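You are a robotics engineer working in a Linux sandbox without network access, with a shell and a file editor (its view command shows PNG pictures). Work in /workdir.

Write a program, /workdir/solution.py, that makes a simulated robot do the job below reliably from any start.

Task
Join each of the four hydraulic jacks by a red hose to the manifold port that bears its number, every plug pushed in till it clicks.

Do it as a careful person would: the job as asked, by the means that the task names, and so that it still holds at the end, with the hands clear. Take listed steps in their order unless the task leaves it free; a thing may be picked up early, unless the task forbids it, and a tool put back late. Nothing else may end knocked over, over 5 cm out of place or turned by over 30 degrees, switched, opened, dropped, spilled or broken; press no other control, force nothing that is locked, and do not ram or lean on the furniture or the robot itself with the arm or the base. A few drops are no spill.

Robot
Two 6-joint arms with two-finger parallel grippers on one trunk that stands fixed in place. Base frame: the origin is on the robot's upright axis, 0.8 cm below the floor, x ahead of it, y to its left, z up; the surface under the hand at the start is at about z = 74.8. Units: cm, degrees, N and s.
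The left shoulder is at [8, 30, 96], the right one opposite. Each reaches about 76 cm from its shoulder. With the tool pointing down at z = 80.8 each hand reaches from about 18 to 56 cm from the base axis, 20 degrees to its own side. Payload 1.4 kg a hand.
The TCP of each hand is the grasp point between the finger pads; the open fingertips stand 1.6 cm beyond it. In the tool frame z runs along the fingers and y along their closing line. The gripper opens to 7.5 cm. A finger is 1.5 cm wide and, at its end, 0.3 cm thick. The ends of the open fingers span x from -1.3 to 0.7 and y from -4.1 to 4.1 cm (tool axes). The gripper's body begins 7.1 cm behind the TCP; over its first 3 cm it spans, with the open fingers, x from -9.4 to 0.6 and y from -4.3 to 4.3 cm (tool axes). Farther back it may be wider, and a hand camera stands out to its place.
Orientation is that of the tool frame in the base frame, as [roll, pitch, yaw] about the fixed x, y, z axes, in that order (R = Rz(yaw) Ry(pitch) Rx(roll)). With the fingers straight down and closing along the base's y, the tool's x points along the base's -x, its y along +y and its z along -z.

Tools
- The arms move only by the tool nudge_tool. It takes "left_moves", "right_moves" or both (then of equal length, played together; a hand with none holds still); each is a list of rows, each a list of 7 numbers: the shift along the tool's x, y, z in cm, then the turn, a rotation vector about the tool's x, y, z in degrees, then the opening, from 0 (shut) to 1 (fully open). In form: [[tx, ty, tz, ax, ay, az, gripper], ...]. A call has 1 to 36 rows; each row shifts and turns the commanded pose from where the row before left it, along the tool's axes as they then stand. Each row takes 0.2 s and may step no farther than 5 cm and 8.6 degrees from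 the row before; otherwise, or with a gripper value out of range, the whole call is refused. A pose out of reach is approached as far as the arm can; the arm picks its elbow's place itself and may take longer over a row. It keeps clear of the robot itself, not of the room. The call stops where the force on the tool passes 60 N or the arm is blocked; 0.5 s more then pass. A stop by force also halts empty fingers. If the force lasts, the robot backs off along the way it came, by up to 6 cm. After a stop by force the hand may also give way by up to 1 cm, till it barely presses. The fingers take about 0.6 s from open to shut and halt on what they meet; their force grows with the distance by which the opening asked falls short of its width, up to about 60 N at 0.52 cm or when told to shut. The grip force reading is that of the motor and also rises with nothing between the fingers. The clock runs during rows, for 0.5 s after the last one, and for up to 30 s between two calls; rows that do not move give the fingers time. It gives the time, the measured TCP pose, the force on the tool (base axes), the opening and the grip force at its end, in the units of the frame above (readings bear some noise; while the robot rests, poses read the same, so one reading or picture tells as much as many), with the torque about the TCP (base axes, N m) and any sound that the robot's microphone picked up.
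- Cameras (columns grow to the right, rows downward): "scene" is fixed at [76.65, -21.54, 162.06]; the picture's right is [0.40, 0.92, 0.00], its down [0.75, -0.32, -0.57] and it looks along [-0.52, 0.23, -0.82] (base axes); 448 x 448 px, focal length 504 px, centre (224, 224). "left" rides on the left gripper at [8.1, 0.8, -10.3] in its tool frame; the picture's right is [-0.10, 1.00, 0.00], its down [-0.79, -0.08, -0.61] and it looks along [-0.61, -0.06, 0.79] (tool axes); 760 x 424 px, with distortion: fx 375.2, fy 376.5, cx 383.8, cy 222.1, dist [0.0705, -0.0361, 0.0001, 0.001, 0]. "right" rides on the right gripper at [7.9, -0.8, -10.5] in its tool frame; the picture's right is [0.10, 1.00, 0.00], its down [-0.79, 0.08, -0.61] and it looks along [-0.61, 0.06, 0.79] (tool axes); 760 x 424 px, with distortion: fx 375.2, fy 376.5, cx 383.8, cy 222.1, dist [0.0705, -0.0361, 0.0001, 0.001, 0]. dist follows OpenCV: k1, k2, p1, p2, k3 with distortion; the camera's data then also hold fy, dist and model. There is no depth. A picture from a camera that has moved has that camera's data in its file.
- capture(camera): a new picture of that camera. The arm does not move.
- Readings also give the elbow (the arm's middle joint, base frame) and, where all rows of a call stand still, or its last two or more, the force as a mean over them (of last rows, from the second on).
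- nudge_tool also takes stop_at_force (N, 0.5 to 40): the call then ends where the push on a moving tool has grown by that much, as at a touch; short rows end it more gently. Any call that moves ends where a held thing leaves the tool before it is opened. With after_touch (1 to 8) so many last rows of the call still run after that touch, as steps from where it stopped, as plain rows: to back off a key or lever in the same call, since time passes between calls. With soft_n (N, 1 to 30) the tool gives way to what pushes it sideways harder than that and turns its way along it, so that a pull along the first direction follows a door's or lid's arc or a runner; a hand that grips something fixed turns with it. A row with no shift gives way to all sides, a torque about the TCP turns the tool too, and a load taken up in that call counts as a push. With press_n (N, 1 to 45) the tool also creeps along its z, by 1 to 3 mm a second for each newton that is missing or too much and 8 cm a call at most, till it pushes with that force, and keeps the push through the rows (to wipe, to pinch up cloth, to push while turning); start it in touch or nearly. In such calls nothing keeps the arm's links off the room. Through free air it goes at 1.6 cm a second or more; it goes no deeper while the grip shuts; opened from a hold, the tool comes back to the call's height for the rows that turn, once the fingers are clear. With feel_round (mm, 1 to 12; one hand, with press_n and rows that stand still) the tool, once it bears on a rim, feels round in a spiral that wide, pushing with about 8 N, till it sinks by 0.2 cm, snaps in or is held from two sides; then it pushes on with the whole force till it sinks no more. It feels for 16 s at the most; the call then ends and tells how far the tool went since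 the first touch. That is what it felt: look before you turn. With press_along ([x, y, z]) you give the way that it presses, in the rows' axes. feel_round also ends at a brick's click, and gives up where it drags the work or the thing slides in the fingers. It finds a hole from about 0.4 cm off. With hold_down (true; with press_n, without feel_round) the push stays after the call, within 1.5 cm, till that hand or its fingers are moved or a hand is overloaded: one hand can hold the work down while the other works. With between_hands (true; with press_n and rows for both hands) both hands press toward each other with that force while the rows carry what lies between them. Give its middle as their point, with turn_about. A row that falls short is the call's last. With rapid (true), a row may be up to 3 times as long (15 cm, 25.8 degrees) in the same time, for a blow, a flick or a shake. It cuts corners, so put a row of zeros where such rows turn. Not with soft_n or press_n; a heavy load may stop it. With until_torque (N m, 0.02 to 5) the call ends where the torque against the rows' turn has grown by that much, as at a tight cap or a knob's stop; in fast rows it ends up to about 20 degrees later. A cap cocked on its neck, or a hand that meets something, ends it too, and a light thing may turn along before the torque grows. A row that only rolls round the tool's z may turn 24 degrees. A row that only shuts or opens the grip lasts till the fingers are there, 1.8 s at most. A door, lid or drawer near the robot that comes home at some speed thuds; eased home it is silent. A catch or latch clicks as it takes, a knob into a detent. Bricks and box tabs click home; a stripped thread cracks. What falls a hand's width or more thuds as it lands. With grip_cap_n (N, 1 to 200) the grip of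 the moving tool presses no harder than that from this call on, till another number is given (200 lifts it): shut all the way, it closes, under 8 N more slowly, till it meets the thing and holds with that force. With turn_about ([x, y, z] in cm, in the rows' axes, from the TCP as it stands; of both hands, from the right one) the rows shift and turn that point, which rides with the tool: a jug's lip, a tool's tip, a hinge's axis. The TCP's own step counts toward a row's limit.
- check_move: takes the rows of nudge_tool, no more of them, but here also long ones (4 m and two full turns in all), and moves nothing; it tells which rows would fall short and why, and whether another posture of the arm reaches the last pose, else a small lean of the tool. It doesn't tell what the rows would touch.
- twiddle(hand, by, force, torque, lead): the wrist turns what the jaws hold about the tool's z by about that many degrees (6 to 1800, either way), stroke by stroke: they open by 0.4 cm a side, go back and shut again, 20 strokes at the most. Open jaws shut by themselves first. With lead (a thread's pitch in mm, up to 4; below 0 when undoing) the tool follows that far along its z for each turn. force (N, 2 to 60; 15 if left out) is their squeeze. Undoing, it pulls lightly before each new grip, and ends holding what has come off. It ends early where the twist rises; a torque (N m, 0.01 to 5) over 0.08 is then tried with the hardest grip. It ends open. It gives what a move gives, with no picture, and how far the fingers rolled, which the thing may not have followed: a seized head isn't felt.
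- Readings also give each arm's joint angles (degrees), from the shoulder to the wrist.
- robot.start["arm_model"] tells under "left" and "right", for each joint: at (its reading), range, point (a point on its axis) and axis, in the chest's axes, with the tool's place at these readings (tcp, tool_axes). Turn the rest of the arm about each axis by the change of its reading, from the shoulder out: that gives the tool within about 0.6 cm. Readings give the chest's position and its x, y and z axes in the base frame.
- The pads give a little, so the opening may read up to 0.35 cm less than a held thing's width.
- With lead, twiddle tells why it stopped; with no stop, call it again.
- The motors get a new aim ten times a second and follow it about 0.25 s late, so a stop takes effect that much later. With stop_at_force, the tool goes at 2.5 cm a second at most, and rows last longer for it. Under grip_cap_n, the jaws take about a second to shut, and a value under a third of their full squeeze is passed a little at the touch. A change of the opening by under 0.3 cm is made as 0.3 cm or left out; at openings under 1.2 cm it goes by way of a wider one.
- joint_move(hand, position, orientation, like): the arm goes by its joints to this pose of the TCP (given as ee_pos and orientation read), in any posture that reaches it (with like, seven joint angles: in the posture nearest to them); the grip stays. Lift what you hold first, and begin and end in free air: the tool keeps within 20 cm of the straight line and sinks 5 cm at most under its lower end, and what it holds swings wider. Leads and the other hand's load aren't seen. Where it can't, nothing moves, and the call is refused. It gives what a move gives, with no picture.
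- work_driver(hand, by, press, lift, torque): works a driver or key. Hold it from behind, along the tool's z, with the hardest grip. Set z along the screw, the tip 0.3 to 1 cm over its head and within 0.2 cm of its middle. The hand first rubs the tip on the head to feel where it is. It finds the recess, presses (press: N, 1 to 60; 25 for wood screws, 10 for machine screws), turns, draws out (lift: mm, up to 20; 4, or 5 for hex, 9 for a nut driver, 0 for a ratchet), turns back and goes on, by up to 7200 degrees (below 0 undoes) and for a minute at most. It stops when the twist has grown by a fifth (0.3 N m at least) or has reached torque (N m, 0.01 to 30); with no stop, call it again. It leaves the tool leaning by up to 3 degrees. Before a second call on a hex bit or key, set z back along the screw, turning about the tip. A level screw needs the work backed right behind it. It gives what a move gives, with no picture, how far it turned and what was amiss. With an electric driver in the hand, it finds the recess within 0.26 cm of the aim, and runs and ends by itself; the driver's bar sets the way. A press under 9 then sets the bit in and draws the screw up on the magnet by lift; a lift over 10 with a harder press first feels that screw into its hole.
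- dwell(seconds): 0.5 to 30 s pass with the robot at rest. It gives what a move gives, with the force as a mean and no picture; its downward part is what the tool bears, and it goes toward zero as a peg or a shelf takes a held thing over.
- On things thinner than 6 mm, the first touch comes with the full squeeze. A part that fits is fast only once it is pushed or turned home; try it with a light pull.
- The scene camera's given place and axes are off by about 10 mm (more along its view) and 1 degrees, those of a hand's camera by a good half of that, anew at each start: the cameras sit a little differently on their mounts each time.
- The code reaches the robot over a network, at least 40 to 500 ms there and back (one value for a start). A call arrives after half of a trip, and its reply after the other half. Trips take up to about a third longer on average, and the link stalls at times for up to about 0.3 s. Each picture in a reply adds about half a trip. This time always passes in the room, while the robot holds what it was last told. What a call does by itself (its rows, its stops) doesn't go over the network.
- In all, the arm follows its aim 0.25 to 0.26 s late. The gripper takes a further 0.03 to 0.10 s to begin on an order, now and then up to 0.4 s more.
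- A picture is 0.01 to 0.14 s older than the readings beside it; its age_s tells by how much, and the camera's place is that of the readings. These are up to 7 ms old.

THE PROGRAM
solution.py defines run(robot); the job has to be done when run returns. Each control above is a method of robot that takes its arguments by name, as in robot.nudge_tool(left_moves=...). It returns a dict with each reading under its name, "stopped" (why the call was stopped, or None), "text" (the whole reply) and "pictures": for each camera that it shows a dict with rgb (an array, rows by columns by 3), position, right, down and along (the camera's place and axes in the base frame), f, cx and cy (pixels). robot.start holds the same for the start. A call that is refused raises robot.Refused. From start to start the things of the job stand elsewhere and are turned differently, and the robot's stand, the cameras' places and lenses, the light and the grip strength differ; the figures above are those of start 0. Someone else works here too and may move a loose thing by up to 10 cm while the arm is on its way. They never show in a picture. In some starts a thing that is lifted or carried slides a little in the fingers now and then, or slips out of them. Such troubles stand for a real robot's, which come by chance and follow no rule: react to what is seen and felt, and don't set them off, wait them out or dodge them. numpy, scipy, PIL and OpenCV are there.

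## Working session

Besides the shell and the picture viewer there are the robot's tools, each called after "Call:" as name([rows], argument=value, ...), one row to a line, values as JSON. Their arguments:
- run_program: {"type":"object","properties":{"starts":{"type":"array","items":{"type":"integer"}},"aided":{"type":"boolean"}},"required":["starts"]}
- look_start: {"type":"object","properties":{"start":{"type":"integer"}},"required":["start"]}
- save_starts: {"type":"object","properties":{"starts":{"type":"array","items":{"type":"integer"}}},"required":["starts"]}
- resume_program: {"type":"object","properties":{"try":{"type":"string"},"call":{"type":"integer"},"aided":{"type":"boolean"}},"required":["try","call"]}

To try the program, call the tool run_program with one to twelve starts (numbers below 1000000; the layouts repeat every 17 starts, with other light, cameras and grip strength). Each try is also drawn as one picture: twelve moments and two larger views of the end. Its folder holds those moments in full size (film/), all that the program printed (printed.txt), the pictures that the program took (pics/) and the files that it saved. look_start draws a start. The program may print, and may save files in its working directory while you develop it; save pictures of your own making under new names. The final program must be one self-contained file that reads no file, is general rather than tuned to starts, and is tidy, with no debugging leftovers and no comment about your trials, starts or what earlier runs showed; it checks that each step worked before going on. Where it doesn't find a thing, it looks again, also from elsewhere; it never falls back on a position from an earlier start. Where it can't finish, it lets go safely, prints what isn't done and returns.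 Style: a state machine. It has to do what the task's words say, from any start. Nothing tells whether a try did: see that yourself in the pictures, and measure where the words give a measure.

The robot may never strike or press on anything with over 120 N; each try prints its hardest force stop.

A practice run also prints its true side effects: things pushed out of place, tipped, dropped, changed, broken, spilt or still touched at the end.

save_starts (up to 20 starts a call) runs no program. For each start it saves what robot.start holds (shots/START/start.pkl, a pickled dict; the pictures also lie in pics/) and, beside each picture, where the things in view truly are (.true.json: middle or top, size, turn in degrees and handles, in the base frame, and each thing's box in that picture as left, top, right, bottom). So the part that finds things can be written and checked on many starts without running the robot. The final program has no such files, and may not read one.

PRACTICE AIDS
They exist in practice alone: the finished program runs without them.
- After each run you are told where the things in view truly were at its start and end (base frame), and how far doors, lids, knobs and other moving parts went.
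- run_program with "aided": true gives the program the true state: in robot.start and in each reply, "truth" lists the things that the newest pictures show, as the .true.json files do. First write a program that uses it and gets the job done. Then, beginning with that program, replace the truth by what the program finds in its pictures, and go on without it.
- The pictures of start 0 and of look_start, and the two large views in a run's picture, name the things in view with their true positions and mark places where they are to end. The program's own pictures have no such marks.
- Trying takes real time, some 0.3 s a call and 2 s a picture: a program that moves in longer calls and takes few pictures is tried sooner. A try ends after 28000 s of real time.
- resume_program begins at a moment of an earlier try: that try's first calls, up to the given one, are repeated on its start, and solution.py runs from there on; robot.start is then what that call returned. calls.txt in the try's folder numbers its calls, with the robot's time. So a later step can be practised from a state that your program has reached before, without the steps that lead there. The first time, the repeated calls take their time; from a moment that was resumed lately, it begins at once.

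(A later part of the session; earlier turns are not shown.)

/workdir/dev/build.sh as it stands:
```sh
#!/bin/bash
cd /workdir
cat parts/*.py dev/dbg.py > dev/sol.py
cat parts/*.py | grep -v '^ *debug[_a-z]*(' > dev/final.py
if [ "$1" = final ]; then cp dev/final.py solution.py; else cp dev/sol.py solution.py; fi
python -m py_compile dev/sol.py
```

```bash
cd /workdir && cat parts/f_hose.py parts/e_survey.py
```

```text
# ---------------------------------------------------------------- which plugs share a hose

HOSE_LENGTH, HOSE_STEP = 37.0, 0.5
HOSE_Z = TABLE_Z + HOSE_RADIUS
HOSE_GAP = 6.0  # between the plugs of a hose that lies at ease
NO_HOSE = 35.0  # what it costs to pair two ends with no hose seen between them
SURE = 15.0  # the lead in cost from which a pairing is trusted
# How far a loose end lies beside the place that the other end is brought to, and the least and the most afterwards.
LANDING = np.array([[-6, -1, 2, 4, 6.5, 10, 14, 20, 28],
                    [-3, 0, 3.9, 5.2, 6.8, 9.5, 12.5, 13.5, 13.5],
                    [0, 5.5, 6, 7, 9.5, 12.2, 15, 18.5, 19.5]])
# By that gap, how far the loose plug stays behind and by how much it is turned away.
TRAILING = np.array([[-1, 5, 9, 12, 15, 18, 20], [0.9, 1, 1.9, 4.2, 8.2, 10.2, 13.7], [-32, -3, 16, 28, 50, 60, 75]])


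def hose_map(view, plugs):
    """What a step of a hose's middle line costs at each pixel: little on a red ridge, more beside it."""
    colour = cv2.GaussianBlur(view.rgb.astype(np.float32), (0, 0), 0.6)
    red = colour[..., 0] - colour[..., 1]
    stubs = view.project(np.reshape([apply(T, (FERRULE_END - 0.6) * EX) for T in plugs], (-1, 3)))
    table = view.project(np.stack(np.meshgrid(np.arange(-28, -2), np.arange(-25, 25), [TABLE_Z]), -1))
    low = np.median(sample(red, table[view.sees(table)]))
    usual = np.median(sample(red, stubs[view.sees(stubs)])) - low if view.sees(stubs).any() else 60
    ridge = (red - low) / np.maximum(cv2.dilate(red, np.ones((25, 25))) - low, max(0.6 * usual, 10))
    cost = 3 * np.clip(0.95 - ridge, 0, 1) ** 1.5
    off_table = red < 0.35 * low
    cost[off_table | (view.clear == 0)] = 0.5
    cost[[0, -1]] = cost[:, [0, -1]] = 0.5
    return cost


def sag(length):
    """The share of a plug's height over the table that its hose still has after some length."""
    return 1 / (1 + (np.maximum(length, 0) / 9) ** 3)


def follow_hose(view, plug, others):
    """Follows the hose that leaves a plug, by a beam search. Gives what it costs to end at each of the others."""
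    turns = np.array([-28, -18, -10, -4, 0, 4, 10, 18, 28])
    start = apply(plug, FERRULE_END * EX)
    ends = np.array([apply(T, FERRULE_END * EX) for T in others])
    ends_at, ends_way = ends[:, 0] + 1j * ends[:, 1], np.array([heading(T) for T in others])
    way = np.full(5, heading(plug) + 180)
    at = complex(*start[:2]) + 1j * np.exp(1j * np.radians(way)) * np.linspace(-0.4, 0.4, 5)
    cost, best = np.zeros(5), np.full(len(others), NO_HOSE)
    trail, paths, heights = at[:, None], [None] * len(others), [start[2]]
    for length in np.arange(HOSE_STEP, 1.25 * HOSE_LENGTH, HOSE_STEP):
        before = np.repeat(at, len(turns))
        way = (way[:, None] + turns).ravel()
        at = before + HOSE_STEP * np.exp(1j * np.radians(way))
        height = HOSE_Z + 0.1 + (start[2] - HOSE_Z) * sag(length)
        height += (ends[:, 2].min() - HOSE_Z) * sag(HOSE_LENGTH - length)
        line = np.stack([(before + at) / 2, at])
        seen = sample(view.hose_cost, view.project(np.stack([line.real, line.imag, height + 0 * line.real], -1)))
        cost = (cost[:, None] + (turns / 16) ** 2).ravel() + seen.mean(0) - 0.1
        order = np.argsort(cost)
        cells = np.rint(at.real * 5) + 1000 * np.rint(at.imag * 5) + 1e6 * np.rint(way % 360 / 8)
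        order = order[np.sort(np.unique(cells[order], return_index=True)[1])][:700]
        at, way, cost = at[order], way[order], cost[order]
        trail = np.c_[trail[order // len(turns)], at]
        heights.append(height)
        arrival = (cost[:, None] + np.abs((at[:, None] - ends_at) / 0.6) ** 2
                   + (wrap(way[:, None] - ends_way) / 20) ** 2 + 5 * np.log1p(((length - HOSE_LENGTH) / 1.2) ** 2))
        for j in np.flatnonzero(arrival.min(0) < best):
            path = trail[arrival[:, j].argmin()]
            best[j], paths[j] = arrival[:, j].min(), np.c_[path.real, path.imag, heights]
    return best, paths


def pairings(items):
    """All ways to split an even number of items into pairs."""
    if not items:
        yield []
    for k in range(1, len(items)):
        for rest in pairings(items[1:k] + items[k + 1:]):
            yield [(items[0], items[k])] + rest


def hairpin(first, second):
    """The likely middle line of a hose between two plugs."""
    t = np.linspace(0, 1, 200)[:, None]
    for handle in np.arange(4, 30):
        a, b, c, d = (apply(T, (FERRULE_END - back) * EX) for T, back in
                      ((first, 0), (first, handle), (second, handle), (second, 0)))
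        curve = (1 - t) ** 3 * a + 3 * t * (1 - t) * ((1 - t) * b + t * c) + t ** 3 * d
        run = np.r_[0, np.cumsum(np.linalg.norm(np.diff(curve, axis=0), axis=1))]
        if run[-1] > HOSE_LENGTH - 1:
            break
    lengths = np.arange(0, run[-1], HOSE_STEP)
    heights = HOSE_Z + (a[2] - HOSE_Z) * sag(lengths) + (d[2] - HOSE_Z) * sag(run[-1] - lengths)
    return np.c_[np.interp(lengths, run, curve[:, 0]), np.interp(lengths, run, curve[:, 1]), heights]


def trailing_pose(end, lead, gap):
    """How the loose end of a hose lies at ease, at some gap beside the plug at its other end."""
    side = 1 - 2 * end
    behind, turn = (np.interp(gap, TRAILING[0], row) for row in TRAILING[1:])
    return pose(rot(EZ * side * turn), [lead[0, 3] - behind, lead[1, 3] + side * gap, PLUG_Z])


class Hose:
    """A hose's middle line and, for its left and its right end: the plug's pose, its socket (None while it is loose)
    and whether it surely belongs to this hose (None if it was not seen; guesses then tells where it may be)."""

    def __init__(self, plugs, sockets, sure=(True, True), line=None, guesses=()):
        self.traced = line is not None
        line = line if self.traced else hairpin(*plugs)
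        way = np.unwrap(np.arctan2(*np.diff(line, axis=0).T[1::-1]))
        order = 1 if way[-1] > way[0] else -1
        self.plugs, self.sockets, self.sure = (list(both)[::order] for both in (plugs, sockets, sure))
        self.line, self.guesses = line[::order], guesses

    def loose_ends(self):
        return [end for end in (0, 1) if self.sockets[end] is None]

    def line_from(self, end):
        return self.line[::-1] if end else self.line

    def gap(self, end, place):
        """How far an end lies beside a pose, toward its own side."""
        return (1 - 2 * end) * (self.plugs[end] - place)[1, 3]

    def crossed(self):
        """Whether its two legs lie across each other."""
        return np.cross(*[T[:3, 3] - self.line[len(self.line) // 2] for T in self.plugs])[2] > 0

    def after(self, end, goal, socket=None):
        """The hose as it is likely to lie with an end brought to a pose, on the table or in a socket.

        It tries to keep its bend, so a loose other end is pulled along where it is left far behind."""
        other = self.sockets[1 - end]
        if other is None:
            gaps = np.linspace(*(np.interp(self.gap(1 - end, goal), LANDING[0], row) for row in LANDING[1:]), 5)
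            guesses = [trailing_pose(1 - end, goal, gap) for gap in gaps]
            return Hose((goal, guesses[2]), (socket, None), (True, None), guesses=guesses)
        if socket is None:
            return Hose((goal, self.plugs[1 - end]), (None, other))
        return likely_hose(*sorted([socket, other]))


@functools.lru_cache(None)
def likely_hose(*sockets):
    return Hose([seated_pose(socket) for socket in sockets], sockets)


def gather(sightings):
    """Tells which plugs of different views are the same. Gives, best plug first, its pose and quality by view."""
    plugs = []
    for view, found in sightings:
        gaps = np.array([[min(3, plug_gap(T, nearest_sight(plug))) for plug in plugs] for T, _ in found])
        same = dict(zip(*linear_sum_assignment(gaps.reshape(len(found), len(plugs)))))
        for k, fit in enumerate(found):
            if k in same and gaps[k, same[k]] < 3:
                plugs[same[k]][view] = fit
            else:
                plugs.append({view: fit})
    return sorted(plugs, key=lambda plug: -sum(quality - 0.5 for _, quality in plug.values()))


def nearest_sight(plug):
    return plug[min(plug, key=lambda view: np.linalg.norm((view.T - plug[view][0])[:3, 3]))][0]


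class Layout:
    """The plugs, and which of them share a hose.

    sightings holds views, each with the loose plugs found in it; before is the layout as it last was."""

    def __init__(self, sightings, seated, partner, before):
        count, plugs = 8 - len(seated), gather(sightings)
        self.surplus = sum(max(quality for _, quality in plug.values()) > 0.72 for plug in plugs) - count
        self.missing = max(0, count - len(plugs))
        self.sockets = [None] * len(plugs[:count])
        self.sockets += [socket for socket in sorted(seated) if partner[socket] not in seated]
        fixed = [seated_pose(socket) for socket in self.sockets if socket is not None]
        self.ends = [nearest_sight(plug) for plug in plugs[:count]] + fixed
        self.cost = np.zeros((len(self.ends) + self.missing,) * 2)
        self.cost[len(self.ends) - len(fixed):len(self.ends), len(self.ends) - len(fixed):len(self.ends)] = 2 * SURE
        places = np.reshape([T[:2, 3] for T in self.ends], (-1, 2))
        self.cost[:len(places), :len(places)] += 0.5 * np.maximum(cdist(places, places) - 18, 0)
        self.lines = {}
        for view, _ in sightings:
            loose = [plug[view][0] if view in plug else T for plug, T in zip(plugs[:count], self.ends)]
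            self.trace(view, loose + fixed)
        if self.ends and before is not None and before.ends:
            self.recall(before)
        self.ranked = sorted(((sum(self.cost[pair] for pair in pairs), dict(pairs + [pair[::-1] for pair in pairs]))
                              for pairs in pairings(list(range(len(self.cost))))), key=lambda entry: entry[0])
        self.mate = self.ranked[0][1]
        self.hoses = [self.hose(i, j) for i, j in self.mate.items() if i < j and i < len(self.ends)]
        self.hoses += [joined_hose([view for view, _ in sightings], (socket, partner[socket]))
                       for socket in seated if IS_JACK[socket] and partner[socket] in seated]

    def trace(self, view, ends):
        """Adds what one view tells; its own places of the plugs fit its picture best."""
        cost = np.full(self.cost.shape, NO_HOSE)
        for i, end in enumerate(ends):
            cost[i, :len(ends)], lines = follow_hose(view, end, ends)
            for j, line in enumerate(lines):
                rank = cost[i, j] + np.linalg.norm((view.T - end)[:3, 3])
                if line is not None and rank < self.lines.get((i, j), (np.inf,))[0]:
                    self.lines[i, j] = rank, line
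        self.cost += (cost + cost.T) / 2

    def recall(self, before):
        """Adds what is known from before about plugs that lie about where they did."""
        gaps = np.array([[plug_gap(T, U) for U in before.ends] for T in self.ends])
        change = 2 * np.log1p(gaps ** 2) + gaps * [[0.3 if socket is None else 5] for socket in self.sockets]
        count, size = len(before.ends), len(self.ends)
        known = np.array([[0.7 * min(before.doubt(i, j), 30) for j in range(count)] for i in range(count)])
        self.cost[:size, :size] += (change[:, None, :, None] + known + change[None, :, None, :]).min((2, 3))

    def note_move(self, old, new):
        """Notes that some plugs were brought somewhere else."""
        gaps = [[plug_gap(T, end) for end in self.ends] for T in old]
        for k, i in zip(*linear_sum_assignment(gaps)):
            self.ends[i] = new[k]

    def doubt(self, i, j):
        """How much worse than the best the best pairing is that joins two ends."""
        return next((cost for cost, mate in self.ranked if mate[i] == j), np.inf) - self.ranked[0][0]

    def sure(self, i):
        """Whether it is plain which seated plug, if any, shares this end's hose."""
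        seated = [j for j, socket in enumerate(self.sockets) if socket is not None]
        rivals = range(len(self.cost)) if self.mate[i] in seated else seated
        return all(self.doubt(i, j) > SURE for j in rivals if j != self.mate[i])

    def hose(self, i, j):
        if j >= len(self.ends):
            unseen = self.ends[i] @ pose(None, -np.sign(self.ends[i][1, 3]) * HOSE_GAP * EY)
            unseen[2, 3] = PLUG_Z
            return Hose((self.ends[i], unseen), (self.sockets[i], None), (self.sure(i), None), guesses=[unseen])
        forth, back = self.lines.get((j, i)), self.lines.get((i, j))
        line = forth[1] if forth else back[1][::-1] if back else None
        return Hose(*zip(*[(self.ends[k], self.sockets[k], self.sure(k)) for k in (j, i)]), line)


def joined_hose(views, sockets):
    """A hose that is seated at both ends, as the nearest view shows it."""
    first, second = map(seated_pose, sockets)
    view = min(views, key=lambda view: np.linalg.norm((2 * view.T - first - second)[:3, 3]))
    return Hose((first, second), sockets, line=follow_hose(view, first, [second])[1][0])


# ---------------------------------------------------------------- loose plugs on the table

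PLUG_Z = TABLE_Z + HEX_FLAT
SEATED_DEPTH = 1.46
LYING_SPREAD = [0.5, 0.5, 0.2, 10, 5, 7]


def heading(T):
    return np.degrees(np.arctan2(T[1, 0], T[0, 0]))


def tip_of(plug):
    return apply(plug, NIPPLE_END * EX)


def apart(first, second):
    """The distance along the table between two poses."""
    return np.linalg.norm((first - second)[:2, 3])


def plug_gap(first, second):
    """How unlike two plugs' poses are, in cm on the table."""
    return np.hypot(apart(first, second), wrap(heading(first) - heading(second)) / 15)


def seated_pose(socket):
    return pose(None, MOUTHS[socket] + (SEATED_DEPTH - NIPPLE_END) * EX)


def plug_candidates(view, centre, half_size):
    """Level poses in a patch of the table where brass, steel and red follow each other as on a plug, best first."""
    scale = 4
    xs, ys = (np.arange(c - h, c + h, 1 / scale) for c, h in zip(centre, half_size))
    grid = np.stack(np.meshgrid(xs, ys, [PLUG_Z + 0.5], indexing="ij"), -1)[:, :, 0]
    pixels = view.project(grid)
    tone = sample(view.tone, pixels)
    seen = cv2.erode(view.sees(pixels, 1).astype(np.uint8), np.ones((5, 5)))
    offsets = (np.indices((33, 33)).transpose(1, 2, 0) - 16) / scale
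    headings, scores = np.arange(0, 360, 10), []
    for angle in headings:
        along, across = np.moveaxis(offsets @ rot(EZ * angle)[:2, :2], -1, 0)
        hose, ferrule, hexagon = (np.exp(-((along - x) / length) ** 4 - (across / width) ** 4) for x, length, width
                                  in ((-3.35, 0.45, 0.25), (-1.95, 0.5, 0.4), (0, 0.9, 0.6)))
        red = cv2.filter2D(tone[..., 1], -1, hose / hose.sum() - ferrule / ferrule.sum()) / 0.8
        brass = cv2.filter2D(tone[..., 2], -1, hexagon / hexagon.sum() - ferrule / ferrule.sum()) / 0.45
        scores.append(np.minimum(red, brass) + 0.2 * (red + brass))
    scores = np.array(scores) * seen
    score, angle = scores.max(0), headings[scores.argmax(0)]
    peaks = np.argwhere((score == ndimage.maximum_filter(score, 7)) & (score > 0.75))
    return [pose(rot(EZ * angle[i, j]), [xs[i], ys[j], PLUG_Z])
            for i, j in sorted(peaks, key=lambda p: -score[tuple(p)])]


def find_plugs(view, centre=(-20, 0), half_size=(20, 55)):
    """The plugs that lie in a patch of the table, each as its pose and the quality of its fit."""
    found = []
    for guess in plug_candidates(view, centre, half_size)[:20]:
        T, quality = fit_plug(view, guess, LYING_SPREAD)
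        if quality > 0.62 and T[2, 3] < PLUG_Z + 2:
            found.append((T, quality))
    return distinct(found)


def behind_socket(view, plug, sockets):
    """Whether the plug in one of some sockets is in line with what seems a plug on the table."""
    sight = unit((plug - view.T)[:3, 3])
    return any(np.linalg.norm(np.cross(sight, (seated_pose(socket) - view.T)[:3, 3])) < 0.8 for socket in sockets)


def distinct(found):
    """Of plugs found at the same place, the best."""
    kept = []
    for T, quality in sorted(found, key=lambda plug: -plug[1]):
        if all(np.linalg.norm((T - other)[:3, 3]) > 1.5 for other, _ in kept):
            kept.append((T, quality))
    return kept


def socket_plug(view, socket):
    """The pose of the plug in a socket, and the quality of its fit."""
    return max((fit_plug(view, seated_pose(socket) @ twist([-0.2, 0, 0, roll, 0, 0]), [0.5, 0.1, 0.15, 12, 5, 3])
                for roll in (0, 30)), key=lambda fit: fit[1])


def bore_shows(view, socket):
    grey = cv2.GaussianBlur(view.rgb.astype(np.float32).mean(2), (0, 0), 0.6)
    return match_patch(view, grey, MOUTHS[socket], [mouth_template(14)], 0.3, 14)[1].max() > 0.8
```

```bash
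cd /workdir && cat dev/dbg.py dev/story.sh dev/cut.sh dev/lay.py; bash dev/build.sh; df -h . | tail -1; nproc
```

```text
# ---- debug
import pickle, time, builtins, traceback
np.set_printoptions(precision=2,suppress=True,linewidth=220,legacy='1.25')
LOG=[]; STATS=[]; _f=None; LAST={}; LAYOUTS=[]; CHECK={}
def euler(T): return Rotation.from_matrix(T[:3,:3]).as_euler('xyz',degrees=True)
def debug(*a,loud=False):
    if _f: builtins.print('%5.0f c%d v%d'%(LAST.get('clock',0),LAST.get('calls',0),len(LOG)-1),*a,file=_f,flush=True)
    if loud: builtins.print('%.0f'%LAST.get('clock',0),*a)
def debug_set(o,**k): o.__dict__.update(k)
def debug_reply(arm,r):
    LAST['clock']=r.get('clock',LAST.get('clock')); LAST['truth']=r.get('truth'); LAST['calls']=LAST.get('calls',-2)+1; LAST['F']=r.get(arm.side+'_ft_force')
    extra=[l for l in r['text'].split('\n') if not l.startswith(('left_','right_','chest','clock','stops so far')) and 'joints allow' not in l and 'mean force' not in l and l.strip()]
    if extra and LAST['clock']>0 and (LAST['F'] or 'heard' in r['text']): debug('   !!',arm.side,[e[:90] for e in extra],'F',LAST['F'])
def debug_view(arm,v):
    LOG.append(dict(side=arm.side,jpg=cv2.imencode('.jpg',v.rgb,[cv2.IMWRITE_JPEG_QUALITY,94,cv2.IMWRITE_JPEG_SAMPLING_FACTOR,cv2.IMWRITE_JPEG_SAMPLING_FACTOR_444])[1],K=v.K,dist=v.dist,given=v.given,T=v.T,q=v.q,n=v.marks_seen,marks=getattr(v,'marks',None),x=arm.calibration.x.copy(),truth=LAST['truth'],tool=arm.tool(),clear=cv2.imencode('.png',v.clear)[1],width=arm.width,command=arm.command,reading=arm.reading,clock=LAST['clock'],held=getattr(LAST.get('job'),'held',None),plug=getattr(LAST.get('job'),'plug',None)))
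    v.index=len(LOG)-1
def debug_layout(layout,sightings):
    LAYOUTS.append(dict(hoses=[dict(h.__dict__) for h in layout.hoses],views=[v.index for v,_ in sightings],cost=layout.cost,seated=set(LAST['job'].seated),call=LAST['calls'],x=[a.calibration.x.copy() for a in LAST['job'].arms]))
def debug_stat(click,socket,force,shove,misses):
    if click: STATS.append('%d:%s'%(socket,'+'.join(map(str,shove or [force])))+'m'*misses)
def debug_state(job,state):
    LAST['job']=job
    debug('==',state.__name__,job.arm.side,job.step and job.step.socket)
    if state.__name__=='survey':
        CHECK[LAST['calls']]=dict(clock=LAST['clock'],arm=job.arms.index(job.arm),job={k:copy.deepcopy(getattr(job,k)) for k in 'number partner seated failures drags lays setbacks shunned grip_costs'.split()},
            layout=job.layout and dict(ends=list(job.layout.ends),ranked=job.layout.ranked),
            arms=[dict(x=a.calibration.x.copy(),cov=a.calibration.cov.copy(),rest={k:copy.deepcopy(getattr(a,k)) for k in 'clicks q reading width command opening seat slack adrift'.split()}) for a in job.arms])
def _resume(robot):
    Ds=[pickle.load(open(f'/workdir/runs/{name}/state.pkl','rb')) for name in open('/workdir/dev/resume.txt').read().split()]
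    D,call,c=min(((D,k,c) for D in Ds for k,c in D['check'].items()),key=lambda e:abs(e[2]['clock']-robot.start['clock'])+3*sum(np.linalg.norm(a['rest']['reading'][:3,3]-robot.start[s+'_ee_pos']) for a,s in zip(e[2]['arms'],('left','right'))))
    class R: pass
    r=R(); r.start=D['start']; r.nudge_tool=robot.nudge_tool; r.capture=robot.capture; r.Refused=robot.Refused; LAST['start']=D['start']
    job=Job(r); job.__dict__.update(c['job']); job.arm=job.arms[c['arm']]; LAST['calls']=call; LAST['clock']=c['clock']
    if c['layout']: job.layout=Layout.__new__(Layout); job.layout.__dict__.update(c['layout'])
    for a,d in zip(job.arms,c['arms']): a.calibration.x,a.calibration.cov=d['x'],d['cov']; a.__dict__.update(d['rest'])
    job.locate=job.survey; job.run()
_run=run
def run(robot):
    global _f
    _f=open('log.txt','w'); t=time.time(); LAST['start']=robot.start
    try: _resume(robot) if robot.start['clock']>1 else _run(robot)
    except Exception: debug(traceback.format_exc(),loud=True)
    finally:
        debug(' '.join(STATS),'views',len(LOG),'real %.0f cpu %.0f'%(time.time()-t,time.process_time()),loud=True)
        pickle.dump(LOG,open('log.pkl','wb')); pickle.dump(dict(layouts=LAYOUTS,check=CHECK,start=LAST['start']),open('state.pkl','wb'))
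#!/bin/bash
grep "SETBACK\| drag \|chose\|pinched\|MISS\|!!" /workdir/runs/$1/log.txt | grep -v "== \|heard" | awk -v a=${2:-0} -v b=${3:-9999} '$1>=a && $1<=b' | sed -E 's/ c[0-9]+ / /; s/ +/ /g; s/\[ /[/g; s/ \]/]/g; s/ False//; s/Grip.turn=/(/; s/tilt=|back=//g; s/SETBACK/SB/' | grep -v "could not be pulled" | cut -c1-120
#!/bin/bash
# run from to
awk -v a=$2 -v b=$3 '$1>=a && $1<=b' /workdir/runs/$1/log.txt | sed -E 's/ c[0-9]+ / /; s/ +/ /g; s/\[ /[/g; s/ \]/]/g' | cut -c1-${4:-135}
import sys; sys.path.insert(0,'/workdir/dev')
from lg import *
from PIL import Image
def draw(layouts,titles,out='/workdir/v/show.png',cols=4,S=5):
    W,H=int(80*S),int(40*S); ims=[]
    for y,t in zip(layouts,titles):
        im=np.full((H,W,3),255,np.uint8)
        P=lambda p:np.int32(np.stack([(40-np.asarray(p)[...,1])*S,(7-np.asarray(p)[...,0])*S],-1))
        for x in range(-30,6,5): cv2.line(im,tuple(P([x,40])),tuple(P([x,-40])),(230,230,230))
        for k in range(8): cv2.rectangle(im,tuple(P([0,SOCKET_Y[k]+1.3])),tuple(P([3,SOCKET_Y[k]-1.3])),(130,130,130),-1)
        for h,c in zip(y['hoses'],[(200,0,0),(0,0,200),(200,0,200),(0,150,150)]): cv2.polylines(im,[P(h['line'])],False,c,2,cv2.LINE_AA)
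        for h in y['hoses']:
            for T,s,sure in zip(h['plugs'],h['sockets'],h['sure']):
                cv2.line(im,tuple(P(apply(T,-2.75*EX))),tuple(P(apply(T,2.75*EX))),(0,0,0),2)
                cv2.line(im,tuple(P(apply(T,-0.4*EX))),tuple(P(apply(T,0.4*EX))),(0,160,0) if s is not None else (220,170,0) if sure else (190,190,190),int(1.8*S))
                if s is None and T[2,3]>PLUG_Z+0.35: cv2.putText(im,'%.1f'%(T[2,3]-PLUG_Z),tuple(P(T[:3,3])+[8,0]),0,0.35,(0,0,255))
        cv2.putText(im,str(t),(3,13),0,0.42,(0,0,0)); cv2.rectangle(im,(0,0),(W-1,H-1),(0,0,0))
        ims.append(im)
    while len(ims)%cols: ims.append(ims[0]*0+255)
    Image.fromarray(np.vstack([np.hstack(ims[i:i+cols]) for i in range(0,len(ims),cols)])).save(out)
if __name__=='__main__':
    Ls=[];ts=[]
    for r in sys.argv[1:]:
        r,_,sl=r.partition(':'); Y=list(enumerate(state(r)['layouts']))
        if sl: Y=[Y[int(k)] for k in sl.split(",") if int(k)<len(Y)]
        Ls+=[y for _,y in Y]; ts+=['%s #%d v%s'%(r,k,y['views']) for k,y in Y]
    draw(Ls,ts)
/dev/vda        252G   12G   71G  14% /
2
```

Call:
run_program(starts=[102,103,119,120,136,137])

```text
start 102: the program ran to its end; ended at 1275 s after 792 calls; force stops 0; side effects: none; picture: runs/030_start102/film.png
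truly, at the start (base frame, cm): red hydraulic hose middle [30.0, 24.3, 75.4]; hose plug middle [41.9, 24.2, 75.8], turned -73.0 degrees; hose plug middle [40.6, 29.7, 75.8], turned -81.0 degrees; red hydraulic hose middle [34.3, 7.8, 75.4]; hose plug middle [45.2, 3.1, 75.8], turned -99.0 degrees; hose plug middle [46.2, 10.1, 75.8], turned -93.0 degrees; red hydraulic hose middle [28.7, -2.7, 75.5]; hose plug middle [39.6, -5.7, 75.8], turned 68.0 degrees; red hydraulic hose middle [27.9, -16.2, 76.9]; hose plug middle [38.3, -15.5, 75.8], turned 105.0 degrees; hose plug middle [37.2, -22.9, 75.8], turned 64.0 degrees; top plate middle [40.5, 41.0, 75.9], turned -88.0 degrees; gear wheel middle [24.8, 46.0, 75.5], turned -68.0 degrees; filter candle middle [30.8, 53.4, 82.0], turned -88.0 degrees; candle holder middle [33.5, 56.3, 76.0], turned -88.0 degrees; filter candle middle [30.6, 59.0, 82.0], turned -88.0 degrees
truly, at the end (base frame, cm): red hydraulic hose middle [37.5, 14.6, 78.6]; hose plug middle [48.0, 3.6, 79.6], turned -89.0 degrees; hose plug middle [47.3, 26.2, 79.6], turned -87.0 degrees; red hydraulic hose middle [36.4, 12.3, 77.9]; hose plug middle [47.8, 8.1, 79.6], turned -88.0 degrees; hose plug middle [47.6, 17.2, 79.6], turned -88.0 degrees; red hydraulic hose middle [39.6, -14.3, 79.4]; hose plug middle [48.1, -1.2, 79.6], turned -86.0 degrees; hose plug middle [48.8, -23.7, 79.6], turned -89.0 degrees; red hydraulic hose middle [38.0, -9.5, 79.8]; hose plug middle [48.3, -5.7, 79.6], turned 93.0 degrees; hose plug middle [48.6, -14.7, 79.6], turned 90.0 degrees; filter candle middle [30.8, 53.4, 82.0], turned -88.0 degrees; gear wheel middle [24.8, 46.0, 75.5], turned -68.0 degrees; filter candle middle [36.4, 53.6, 82.0], turned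 -88.0 degrees; top plate middle [40.5, 41.0, 75.9], turned -88.0 degrees
434 SETBACK a plug stays hemmed in
757 MISS 6
843 SETBACK the plug was not held well
926 SETBACK a plug stays hemmed in
970 SETBACK a plug stays hemmed in
997 SETBACK the plug is no longer where it was
1038 SETBACK the fingers did not get down to the plug
1144 SETBACK the plug was not held well
1171 SETBACK the plug slipped out of the fingers
1204 SETBACK a plug stays hemmed in
All four jacks are joined to their ports.
1275 2:11 0:11 3:11 1:11 7:7 4:11 6:11m 5:11 views 221 real 1692 cpu 196

start 103: the program ran to its end; ended at 937 s after 612 calls; force stops 0; side effects: none; picture: runs/030_start103/film.png
truly, at the start (base frame, cm): red hydraulic hose middle [25.4, 26.1, 77.0]; hose plug middle [36.9, 27.3, 76.1], turned -59.0 degrees; hose plug middle [35.9, 30.9, 75.8], turned -76.0 degrees; red hydraulic hose middle [34.1, 19.7, 75.9]; hose plug middle [45.6, 15.9, 75.8], turned -94.0 degrees; hose plug middle [43.2, 18.6, 76.2], turned -117.0 degrees; red hydraulic hose middle [37.3, -1.0, 75.4]; hose plug middle [46.5, 6.2, 75.8], turned -69.0 degrees; hose plug middle [49.3, 0.8, 75.8], turned -67.0 degrees; red hydraulic hose middle [35.8, -25.5, 75.4]; hose plug middle [44.5, -17.3, 75.8], turned -61.0 degrees; hose plug middle [47.4, -22.6, 75.8], turned -61.0 degrees; top plate middle [40.6, 41.6, 76.0], turned -83.0 degrees; filter candle middle [35.4, 53.7, 82.0], turned -83.0 degrees; gear wheel middle [24.6, 45.2, 75.6], turned -63.0 degrees; candle holder middle [32.3, 56.2, 76.1], turned -83.0 degrees
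truly, at the end (base frame, cm): red hydraulic hose middle [39.9, 15.0, 79.3]; hose plug middle [48.7, 27.4, 79.7], turned 98.0 degrees; hose plug middle [51.4, 4.9, 79.7], turned 96.0 degrees; red hydraulic hose middle [39.3, 13.5, 78.1]; hose plug middle [50.8, 9.5, 79.7], turned -84.0 degrees; hose plug middle [49.7, 18.5, 79.7], turned -83.0 degrees; red hydraulic hose middle [41.9, -10.1, 78.0]; hose plug middle [52.5, -4.3, 79.6], turned -83.0 degrees; hose plug middle [53.5, -13.3, 79.7], turned -83.0 degrees; red hydraulic hose middle [43.3, -12.3, 78.7]; hose plug middle [51.9, 0.3, 79.7], turned -81.0 degrees; hose plug middle [54.6, -22.2, 79.7], turned -85.0 degrees; filter candle middle [29.9, 53.1, 82.0], turned -83.0 degrees; gear wheel middle [24.6, 45.2, 75.6], turned -63.0 degrees; filter candle middle [35.4, 53.7, 82.0], turned -83.0 degrees; filter candle middle [29.2, 58.6, 82.0], turned -83.0 degrees
180 MISS 5
880 MISS 1
All four jacks are joined to their ports.
937 5:34m 7:34 4:28 6:34 2:28 0:28 3:28 1:34m views 207 real 1179 cpu 122

start 119: the program ran to its end; ended at 849 s after 604 calls; force stops 0; side effects: none; picture: runs/030_start119/film.png
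truly, at the start (base frame, cm): red hydraulic hose middle [30.1, 24.3, 75.4]; hose plug middle [41.9, 24.1, 75.8], turned -74.0 degrees; hose plug middle [40.6, 29.7, 75.8], turned -80.0 degrees; red hydraulic hose middle [34.3, 7.8, 75.4]; hose plug middle [45.2, 3.1, 75.8], turned -98.0 degrees; hose plug middle [46.2, 10.1, 75.8], turned -93.0 degrees; red hydraulic hose middle [28.6, -2.9, 75.5]; hose plug middle [39.3, -0.5, 75.9], turned 111.0 degrees; hose plug middle [39.7, -4.6, 75.8], turned 74.0 degrees; red hydraulic hose middle [28.0, -16.8, 76.9]; hose plug middle [38.2, -15.7, 75.8], turned 107.0 degrees; hose plug middle [37.4, -23.4, 75.8], turned 65.0 degrees; top plate middle [40.5, 41.0, 75.9], turned -88.0 degrees; gear wheel middle [24.8, 46.0, 75.5], turned -68.0 degrees; filter candle middle [30.8, 53.4, 82.0], turned -88.0 degrees; candle holder middle [33.5, 56.3, 76.0], turned -88.0 degrees
truly, at the end (base frame, cm): red hydraulic hose middle [37.5, 14.6, 78.7]; hose plug middle [48.0, 3.6, 79.6], turned -90.0 degrees; hose plug middle [47.2, 26.2, 79.6], turned -87.0 degrees; red hydraulic hose middle [36.4, 12.3, 78.0]; hose plug middle [47.8, 8.1, 79.6], turned -88.0 degrees; hose plug middle [47.5, 17.2, 79.7], turned -89.0 degrees; red hydraulic hose middle [37.1, -10.5, 78.4]; hose plug middle [48.6, -14.8, 79.6], turned 92.0 degrees; hose plug middle [48.3, -5.7, 79.6], turned 92.0 degrees; red hydraulic hose middle [38.8, -12.8, 80.0]; hose plug middle [48.8, -23.7, 79.6], turned 89.0 degrees; hose plug middle [48.0, -1.1, 79.6], turned 94.0 degrees; filter candle middle [30.8, 53.4, 82.0], turned -88.0 degrees; gear wheel middle [24.8, 46.0, 75.5], turned -68.0 degrees; filter candle middle [36.4, 53.6, 82.0], turned -88.0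 degrees; top plate middle [40.5, 41.0, 75.9], turned -88.0 degrees
444 SETBACK a plug stays hemmed in
630 SETBACK a plug does not stay where it is laid
663 SETBACK the plug was not held well
696 SETBACK the plug was not held well
725 SETBACK a plug stays hemmed in
All four jacks are joined to their ports.
848 2:28 0:34 3:34 1:34 7:19 5:28 4:19 6:28 views 187 real 1098 cpu 112

start 120: the program ran to its end; ended at 590 s after 444 calls; force stops 0; side effects: none; picture: runs/030_start120/film.png
truly, at the start (base frame, cm): red hydraulic hose middle [25.4, 26.2, 77.0]; hose plug middle [36.9, 27.3, 76.1], turned -59.0 degrees; hose plug middle [35.9, 31.0, 75.8], turned -75.0 degrees; red hydraulic hose middle [34.3, 19.6, 75.9]; hose plug middle [45.7, 15.7, 75.8], turned -95.0 degrees; hose plug middle [43.3, 18.3, 76.2], turned -118.0 degrees; red hydraulic hose middle [37.3, -0.9, 75.4]; hose plug middle [46.5, 6.2, 75.8], turned -69.0 degrees; hose plug middle [49.2, 0.8, 75.8], turned -68.0 degrees; red hydraulic hose middle [35.8, -25.5, 75.4]; hose plug middle [44.5, -17.3, 75.8], turned -61.0 degrees; hose plug middle [47.4, -22.6, 75.8], turned -61.0 degrees; top plate middle [40.6, 41.6, 76.0], turned -83.0 degrees; gear wheel middle [24.6, 45.2, 75.6], turned -63.0 degrees; candle holder middle [32.3, 56.2, 76.1], turned -83.0 degrees; filter candle middle [34.8, 59.3, 82.0], turned -83.0 degrees
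truly, at the end (base frame, cm): red hydraulic hose middle [40.0, 15.0, 78.5]; hose plug middle [51.4, 4.9, 79.7], turned -84.0 degrees; hose plug middle [48.6, 27.4, 79.7], turned -82.0 degrees; red hydraulic hose middle [39.4, 13.6, 77.7]; hose plug middle [50.8, 9.5, 79.6], turned -84.0 degrees; hose plug middle [49.7, 18.5, 79.7], turned -83.0 degrees; red hydraulic hose middle [41.8, -10.0, 77.9]; hose plug middle [52.5, -4.3, 79.7], turned -83.0 degrees; hose plug middle [53.6, -13.3, 79.7], turned -83.0 degrees; red hydraulic hose middle [43.3, -12.2, 78.8]; hose plug middle [51.9, 0.3, 79.7], turned -82.0 degrees; hose plug middle [54.6, -22.2, 79.7], turned -85.0 degrees; filter candle middle [29.9, 53.1, 82.0], turned -83.0 degrees; gear wheel middle [24.6, 45.2, 75.6], turned -63.0 degrees; filter candle middle [35.4, 53.7, 82.0], turned -83.0 degrees; filter candle middle [29.2, 58.6, 82.0], turned -83.0 degrees
421 MISS 2
All four jacks are joined to their ports.
590 7:11 5:11 4:11 6:11 2:19m 0:15 3:15 1:11 views 149 real 799 cpu 103

start 136: the program ran to its end; ended at 700 s after 469 calls; force stops 0; side effects: none; picture: runs/030_start136/film.png
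truly, at the start (base frame, cm): red hydraulic hose middle [30.1, 24.3, 75.4]; hose plug middle [41.9, 24.1, 75.8], turned -74.0 degrees; hose plug middle [40.6, 29.7, 75.8], turned -80.0 degrees; red hydraulic hose middle [34.3, 7.8, 75.4]; hose plug middle [45.2, 3.1, 75.8], turned -98.0 degrees; hose plug middle [46.2, 10.1, 75.8], turned -93.0 degrees; red hydraulic hose middle [28.7, -3.0, 75.5]; hose plug middle [39.4, -0.7, 75.9], turned 110.0 degrees; hose plug middle [39.7, -5.3, 75.8], turned 71.0 degrees; red hydraulic hose middle [28.0, -16.9, 76.9]; hose plug middle [38.2, -15.7, 75.8], turned 108.0 degrees; hose plug middle [37.4, -23.4, 75.8], turned 65.0 degrees; top plate middle [40.5, 41.0, 75.9], turned -88.0 degrees; gear wheel middle [24.8, 46.0, 75.5], turned -68.0 degrees; candle holder middle [33.5, 56.3, 76.0], turned -88.0 degrees; knurled nut middle [23.0, 61.9, 75.6], turned -88.0 degrees
truly, at the end (base frame, cm): red hydraulic hose middle [37.5, 14.6, 78.6]; hose plug middle [48.0, 3.6, 79.6], turned -90.0 degrees; hose plug middle [47.2, 26.2, 79.6], turned -87.0 degrees; red hydraulic hose middle [36.4, 12.2, 77.8]; hose plug middle [47.8, 8.1, 79.6], turned -88.0 degrees; hose plug middle [47.5, 17.2, 79.6], turned -88.0 degrees; red hydraulic hose middle [37.2, -10.5, 78.2]; hose plug middle [48.6, -14.8, 79.6], turned 92.0 degrees; hose plug middle [48.3, -5.7, 79.6], turned 92.0 degrees; red hydraulic hose middle [38.8, -12.8, 80.0]; hose plug middle [48.9, -23.7, 79.6], turned 89.0 degrees; hose plug middle [48.1, -1.1, 79.6], turned 94.0 degrees; filter candle middle [30.8, 53.4, 82.0], turned -88.0 degrees; gear wheel middle [24.8, 46.0, 75.5], turned -68.0 degrees; top plate middle [40.5, 41.0, 75.9], turned -88.0 degrees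; candle holder middle [33.5, 56.3, 76.0], turned -88.0 degrees
524 SETBACK a plug stays hemmed in
605 MISS 4
All four jacks are joined to their ports.
700 2:11 0:11 3:11 1:7 5:11 7:11 4:11m 6:11 views 148 real 926 cpu 100

start 137: the program ran to its end; ended at 619 s after 520 calls; force stops 0; side effects: none; picture: runs/030_start137/film.png
truly, at the start (base frame, cm): red hydraulic hose middle [25.4, 26.2, 77.0]; hose plug middle [36.8, 27.4, 76.1], turned -59.0 degrees; hose plug middle [35.9, 31.0, 75.8], turned -75.0 degrees; red hydraulic hose middle [34.3, 19.6, 75.9]; hose plug middle [45.7, 15.5, 75.8], turned -96.0 degrees; hose plug middle [43.4, 18.2, 76.2], turned -118.0 degrees; red hydraulic hose middle [37.3, -0.9, 75.4]; hose plug middle [46.6, 6.3, 75.8], turned -68.0 degrees; hose plug middle [49.2, 0.8, 75.8], turned -67.0 degrees; red hydraulic hose middle [35.8, -25.5, 75.4]; hose plug middle [44.5, -17.3, 75.8], turned -61.0 degrees; hose plug middle [47.4, -22.6, 75.8], turned -61.0 degrees; top plate middle [40.6, 41.6, 76.0], turned -83.0 degrees; gear wheel middle [24.6, 45.2, 75.6], turned -63.0 degrees; candle holder middle [32.3, 56.2, 76.1], turned -83.0 degrees
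truly, at the end (base frame, cm): red hydraulic hose middle [40.0, 14.8, 78.5]; hose plug middle [51.4, 4.9, 79.7], turned -85.0 degrees; hose plug middle [48.6, 27.4, 79.7], turned -82.0 degrees; red hydraulic hose middle [39.6, 13.7, 77.6]; hose plug middle [50.8, 9.5, 79.7], turned -83.0 degrees; hose plug middle [49.6, 18.5, 79.7], turned -83.0 degrees; red hydraulic hose middle [41.8, -10.1, 77.9]; hose plug middle [52.5, -4.3, 79.6], turned -83.0 degrees; hose plug middle [53.6, -13.3, 79.7], turned -83.0 degrees; red hydraulic hose middle [43.3, -12.2, 78.8]; hose plug middle [51.9, 0.3, 79.7], turned -82.0 degrees; hose plug middle [54.6, -22.2, 79.7], turned -85.0 degrees; gear wheel middle [24.6, 45.2, 75.6], turned -63.0 degrees; top plate middle [40.6, 41.6, 76.0], turned -83.0 degrees
547 MISS 2
574 MISS 2
All four jacks are joined to their ports.
618 5:28 7:34 4:19 6:28 0:28 3:34 1:28 2:34mm views 189 real 890 cpu 106
```

```bash
cd /workdir && ls runs/029_start102 && ls runs/029_start102/pics | wc -l && ls runs/029_start102/pics | head -8 && head -20 runs/029_start102/calls.txt | cut -c1-250 && cat runs/029_start102/pics/$(ls runs/029_start102/pics | grep json | sed -n 10p)
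```

```text
calls.txt
film
film.png
pics
printed.txt
solution.py
1116
000_left.json
000_left.png
000_right.json
000_right.png
000_scene.json
000_scene.png
003_right.json
003_right.png
1 1.9 s nudge_tool
2 3.9 s nudge_tool
3 4.3 s capture
4 6.3 s nudge_tool
5 6.8 s capture
6 9.2 s nudge_tool
7 9.5 s capture
8 11.8 s nudge_tool
9 12.2 s capture
10 14.3 s nudge_tool
11 14.6 s capture
12 16.8 s nudge_tool
13 17.1 s capture
14 19.4 s nudge_tool
15 19.7 s capture
16 22.3 s nudge_tool
17 22.7 s capture
18 24.8 s nudge_tool
19 25.1 s capture
20 28.1 s nudge_tool
{"position": [29.65, -21.38, 94.65], "right": [-0.496, 0.8679, -0.0275], "down": [0.4394, 0.2783, 0.8541], "along": [0.7489, 0.4117, -0.5193], "f": 375.2, "cx": 383.8, "cy": 222.1, "fy": 376.5, "dist": [0.0705, -0.0361, 0.0001, 0.001, 0], "model": "radial", "age_s": 0.032}
```

```bash
cd /workdir && cat parts/g_arm.py; sed -n 1,60p dev/lg.py
```

```text
# ---------------------------------------------------------------- an arm with its camera

JOINT_STIFFNESS = np.array([80, 80, 80, 10, 10, 10])  # N m a radian
JOINT_SLACK = np.array([0.1, 0.42, 0.2, 0.2, 0.22, 0.15])  # degrees by which friction holds a joint back
CRUISE_Z = 9.0
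FULL_FORCE = 200  # a grip without a cap
STAND_EDGE = (20, 90)  # a hand's camera has to stay before this x or over this z to clear the robot's stand


class Arm:
    """Moves a hand to poses in the rig frame. The soft joints trail their command, so it keeps count of that."""

    def __init__(self, robot, side):
        self.robot, self.side = robot, side
        self.sign = 1 if side == "left" else -1
        self.kinematics = Kinematics(robot.start, side)
        self.calibration = Calibration(self.kinematics)
        self.clicks = self.pops = 0
        self.read(robot.start)
        self.command, self.slack = self.reading, np.zeros(6)
        self.adrift = False  # after a stop the command is not known till the hand is free again
        self.opening = min(1.0, self.width / FULL_WIDTH)
        self.seat = inv(self.reading) @ View(robot.start["pictures"][side]).given

    def read(self, reply):
        self.q = np.array(reply[self.side + "_joint angles"])[self.kinematics.used]
        axes = Rotation.from_euler("xyz", reply[self.side + "_orientation"], degrees=True).as_matrix()
        self.reading = pose(axes, reply[self.side + "_ee_pos"])
        self.width = reply[self.side + "_width"]
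        self.listen(reply)

    def listen(self, reply):
        self.clicks += bool(re.search(r"heard:.*(snap|click)", reply["text"]))
        self.pops += bool(re.search(r"heard:.*pop", reply["text"]))
        debug_reply(self, reply)

    def tool(self):
        return self.calibration.to_rig(self.q) @ self.reading

    def from_base(self, position, tilt, yaw=0.0):
        """A hand's pose in the rig frame, from its place in the base frame with y toward the arm's own side."""
        base = twist(self.calibration.x[Calibration.BASE])
        return base @ pose(hand_axes(tilt, self.sign * yaw), np.multiply(position, [1, self.sign, 1]))

    def solve(self, goal):
        """The joints' readings at a pose, and their room to their limits in degrees."""
        x = self.calibration.x
        q, room = self.kinematics.inverse(inv(twist(x[Calibration.BASE])) @ goal, self.kinematics.home)
        return q - x[Calibration.OFFSET] - x[Calibration.PLAY], room

    def room(self, *goals):
        """The joints' least room at some poses; a centimetre between camera and stand counts as ten degrees."""
        rooms = []
        for q, room in map(self.solve, goals):
            camera = (self.kinematics.forward(q)[0] @ self.seat)[:3, 3]
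            rooms.append(min(room, 10 * (camera[::2] - STAND_EDGE).max()))
        return min(rooms)

    def lag(self):
        """The shift and turn by which the command leads the hand, beyond the joints' slack."""
        rest = self.command_for(self.q)
        shift, turn = (self.command - rest)[:3, 3], rotvec(self.command[:3, :3] @ rest[:3, :3].T)
        return np.r_[shift / max(1, np.linalg.norm(shift) / 2), turn / max(1, np.linalg.norm(turn) / 5)]

    def command_for(self, q, lag=(0,) * 6):
        T = self.kinematics.forward(q + self.slack)[0] @ inv(self.kinematics.forward(self.q)[0]) @ self.reading
        return pose(rot(lag[3:]) @ T[:3, :3], T[:3, 3] + lag[:3])

    def play(self, commands, step=4.5, turn=8.0, **options):
        """Leads the command through poses, a row at least for each. Tells whether it got to the end."""
        rows, at = [], self.command
        for goal in commands:
            shift, spin = (goal - at)[:3, 3], rotvec(at[:3, :3].T @ goal[:3, :3])
            count = int(max(1, np.ceil(np.linalg.norm(shift) / step), np.ceil(np.linalg.norm(spin) / turn)))
            rows += [np.r_[shift @ at[:3, :3] @ rot(spin * k / count) / count, spin / count, self.opening].tolist()
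                     for k in range(count)]
            at = goal
        for first in range(0, len(rows), 36):
            reply = self.robot.nudge_tool(**{self.side + "_moves": rows[first:first + 36]}, **options)
            self.read(reply)
            if reply["stopped"] or "out of reach" in reply["text"]:
                self.command, self.adrift = self.reading, True
                return False
        self.command = at
        return True

    def move(self, *goals, step=4.5, lag=None):
        """Leads the hand through poses, taking up the slack of each joint that turns back."""
        commands, lag = [], self.lag() if lag is None else lag
        for before, goal in zip((self.tool(), *goals), goals):
            q = self.solve(goal)[0]
            back = self.kinematics.toward(self.kinematics.forward(q)[0] @ inv(goal) @ before, q)[0]
            self.slack = np.clip(self.slack - 4 * back, -JOINT_SLACK, JOINT_SLACK)
            commands.append(self.command_for(q, lag))
        arrived = self.play(commands + commands[-1:], step)
        if arrived and self.adrift:
            self.command = self.command_for(self.q)
        return arrived

    def distance(self, goal):
        return np.linalg.norm((goal - self.tool())[:3, 3])

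    def travel(self, goal, height=CRUISE_Z, step=4.5):
        """Goes to a pose by way of a height that clears plugs and hoses."""
        ends = self.tool(), goal
        raised = [shifted(T, EZ * (height - T[2, 3])) for T in ends if T[2, 3] < height - 0.5]
        self.adrift = not self.move(*raised, goal, step=step)

    def grip(self, opening, force=FULL_FORCE):
        self.opening = opening
        self.play([self.command] * 4, grip_cap_n=force)

    def park(self):
        goal = self.from_base([24, 36, 100], 5)
        if self.distance(goal) > 5:
            self.travel(goal)

    def loaded(self, goal, lag, point, force):
        """The command that holds the hand at a pose while a point on it presses along x with a force."""
        q = self.solve(goal)[0]
        T, points, axes = self.kinematics.forward(q)
        torques = np.cross(axes, apply(T @ inv(goal), point) - points) @ (T @ inv(goal))[:3, 0] * force / 100
        return self.command_for(q + np.degrees(torques / JOINT_STIFFNESS), lag)

    def capture(self):
        reply = self.robot.capture(camera=self.side)
        self.listen(reply)
        view = View(reply["pictures"][self.side])
        view.q, self.reading = self.q, view.given @ inv(self.seat)
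        mask_fingers(view, self.seat @ twist(self.calibration.x[Calibration.SEAT]), self.width, 2)
        return view

    def capture_past_fingers(self):
        """One picture made of two, with the fingers open and shut, so that they hide next to nothing."""
        view = self.capture()
        self.grip(float(self.opening < 0.5))
        other = self.capture()
        rays = view.rays(np.indices(view.clear.shape)[::-1].reshape(2, -1).T).reshape(view.rgb.shape)
        same = other.project(view.T[:3, 3] + rays * (view.T[2, 3] - TOP_HEIGHT) / np.maximum(-rays[..., 2:], 0.3))
        rgb, clear = sample(other.rgb, same), sample(other.clear, same)
        free = [cv2.distanceTransform(mask, cv2.DIST_L2, 3) for mask in (view.clear, clear)]
        gain = np.median(((view.rgb + 1.0) / (rgb + 1.0))[np.minimum(*free) > 10], 0)
        filled = free[0] < np.minimum(free[1], 12)
        view.rgb = np.where(filled[..., None], np.clip(rgb * gain, 0, 255).astype(np.uint8), view.rgb)
        view.clear = view.clear | clear
        return view

    def place(self, view, plugged, keep=0.0, held=None, first=None):
        """Sets a view's pose by the rig's marks. keep tells how much of the joints' play still holds."""
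        self.calibration.forget_play(keep)
        clear = view.clear.copy()
        if held is not None:
            view.T = self.calibration.camera(view)
            mask_plug(view, self.tool() @ held)
        view.marks_seen, view.numbers = self.calibration.observe_rig(view, plugged, first)
        view.clear, view.tone = clear, tones(view)
        debug_view(self, view)
        return view
import sys,pickle,glob; sys.path.insert(0,'/workdir/dev')
from sol import *
from sheet import sheet
def folder(run): return sorted(glob.glob(f'/workdir/runs/*{run}'))[-1]
def load(run): return pickle.load(open(folder(run)+'/log.pkl','rb'))
def state(run): return pickle.load(open(folder(run)+'/state.pkl','rb'))
def getview(e):
    v=View.__new__(View); v.rgb=cv2.imdecode(e['jpg'],1); v.K=e['K']; v.dist=e['dist']; v.given=e['given']; v.T=e['T']; v.q=e['q']
    v.size=np.array(v.rgb.shape[1::-1]); v.clear=cv2.imdecode(e['clear'],0); v.tone=tones(v); return v
def getarms(start,xs):
    class R: pass
    r=R(); r.start=start; arms=[Arm(r,s) for s in ('left','right')]
    for a,x in zip(arms,xs): a.calibration.x=x
    return arms
def gethoses(y):
    out=[]
    for d in y['hoses']: h=Hose.__new__(Hose); h.traced=True; h.guesses=[T for T,s in zip(d["plugs"],d["sure"]) if s is None]; h.__dict__.update(d); out.append(h)
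    return out
def overlay(im,v,T,col=(0,255,0)):
    P,Tn=plug_edges(apply(inv(T),v.T[:3,3]))
    for p,t in zip(P,Tn):
        a,b=v.project(apply(T,[p-0.08*t,p+0.08*t])); cv2.line(im,tuple(np.int32(a*16)),tuple(np.int32(b*16)),col,1,cv2.LINE_AA,4)
if __name__=='__main__':
    L=load(sys.argv[1]); Y=state(sys.argv[1])['layouts']; ims=[]; idx=[int(a) for a in sys.argv[2:]]
    for i in idx:
        e=L[i]; v=getview(e); im=v.rgb[...,::-1].copy()
        if e['marks'] is not None:
            for p in e['marks'][1]: cv2.circle(im,tuple(np.int32(p)),3,(0,255,0),1)
        for y in Y:
            if i in y['views']:
                for h in y['hoses']:
                    cv2.polylines(im,[np.int32(v.project(h['line'])*16)],False,(255,255,0),1,cv2.LINE_AA,4)
                    for T in h['plugs']: cv2.circle(im,tuple(np.int32(v.project(T[:3,3]))),2,(255,0,0),-1)
        ims.append(im)
    sheet(ims,'/workdir/v/show.png',min(2,len(ims)),1.0 if len(ims)<=4 else 0.8,labels=idx,flip=True)
```

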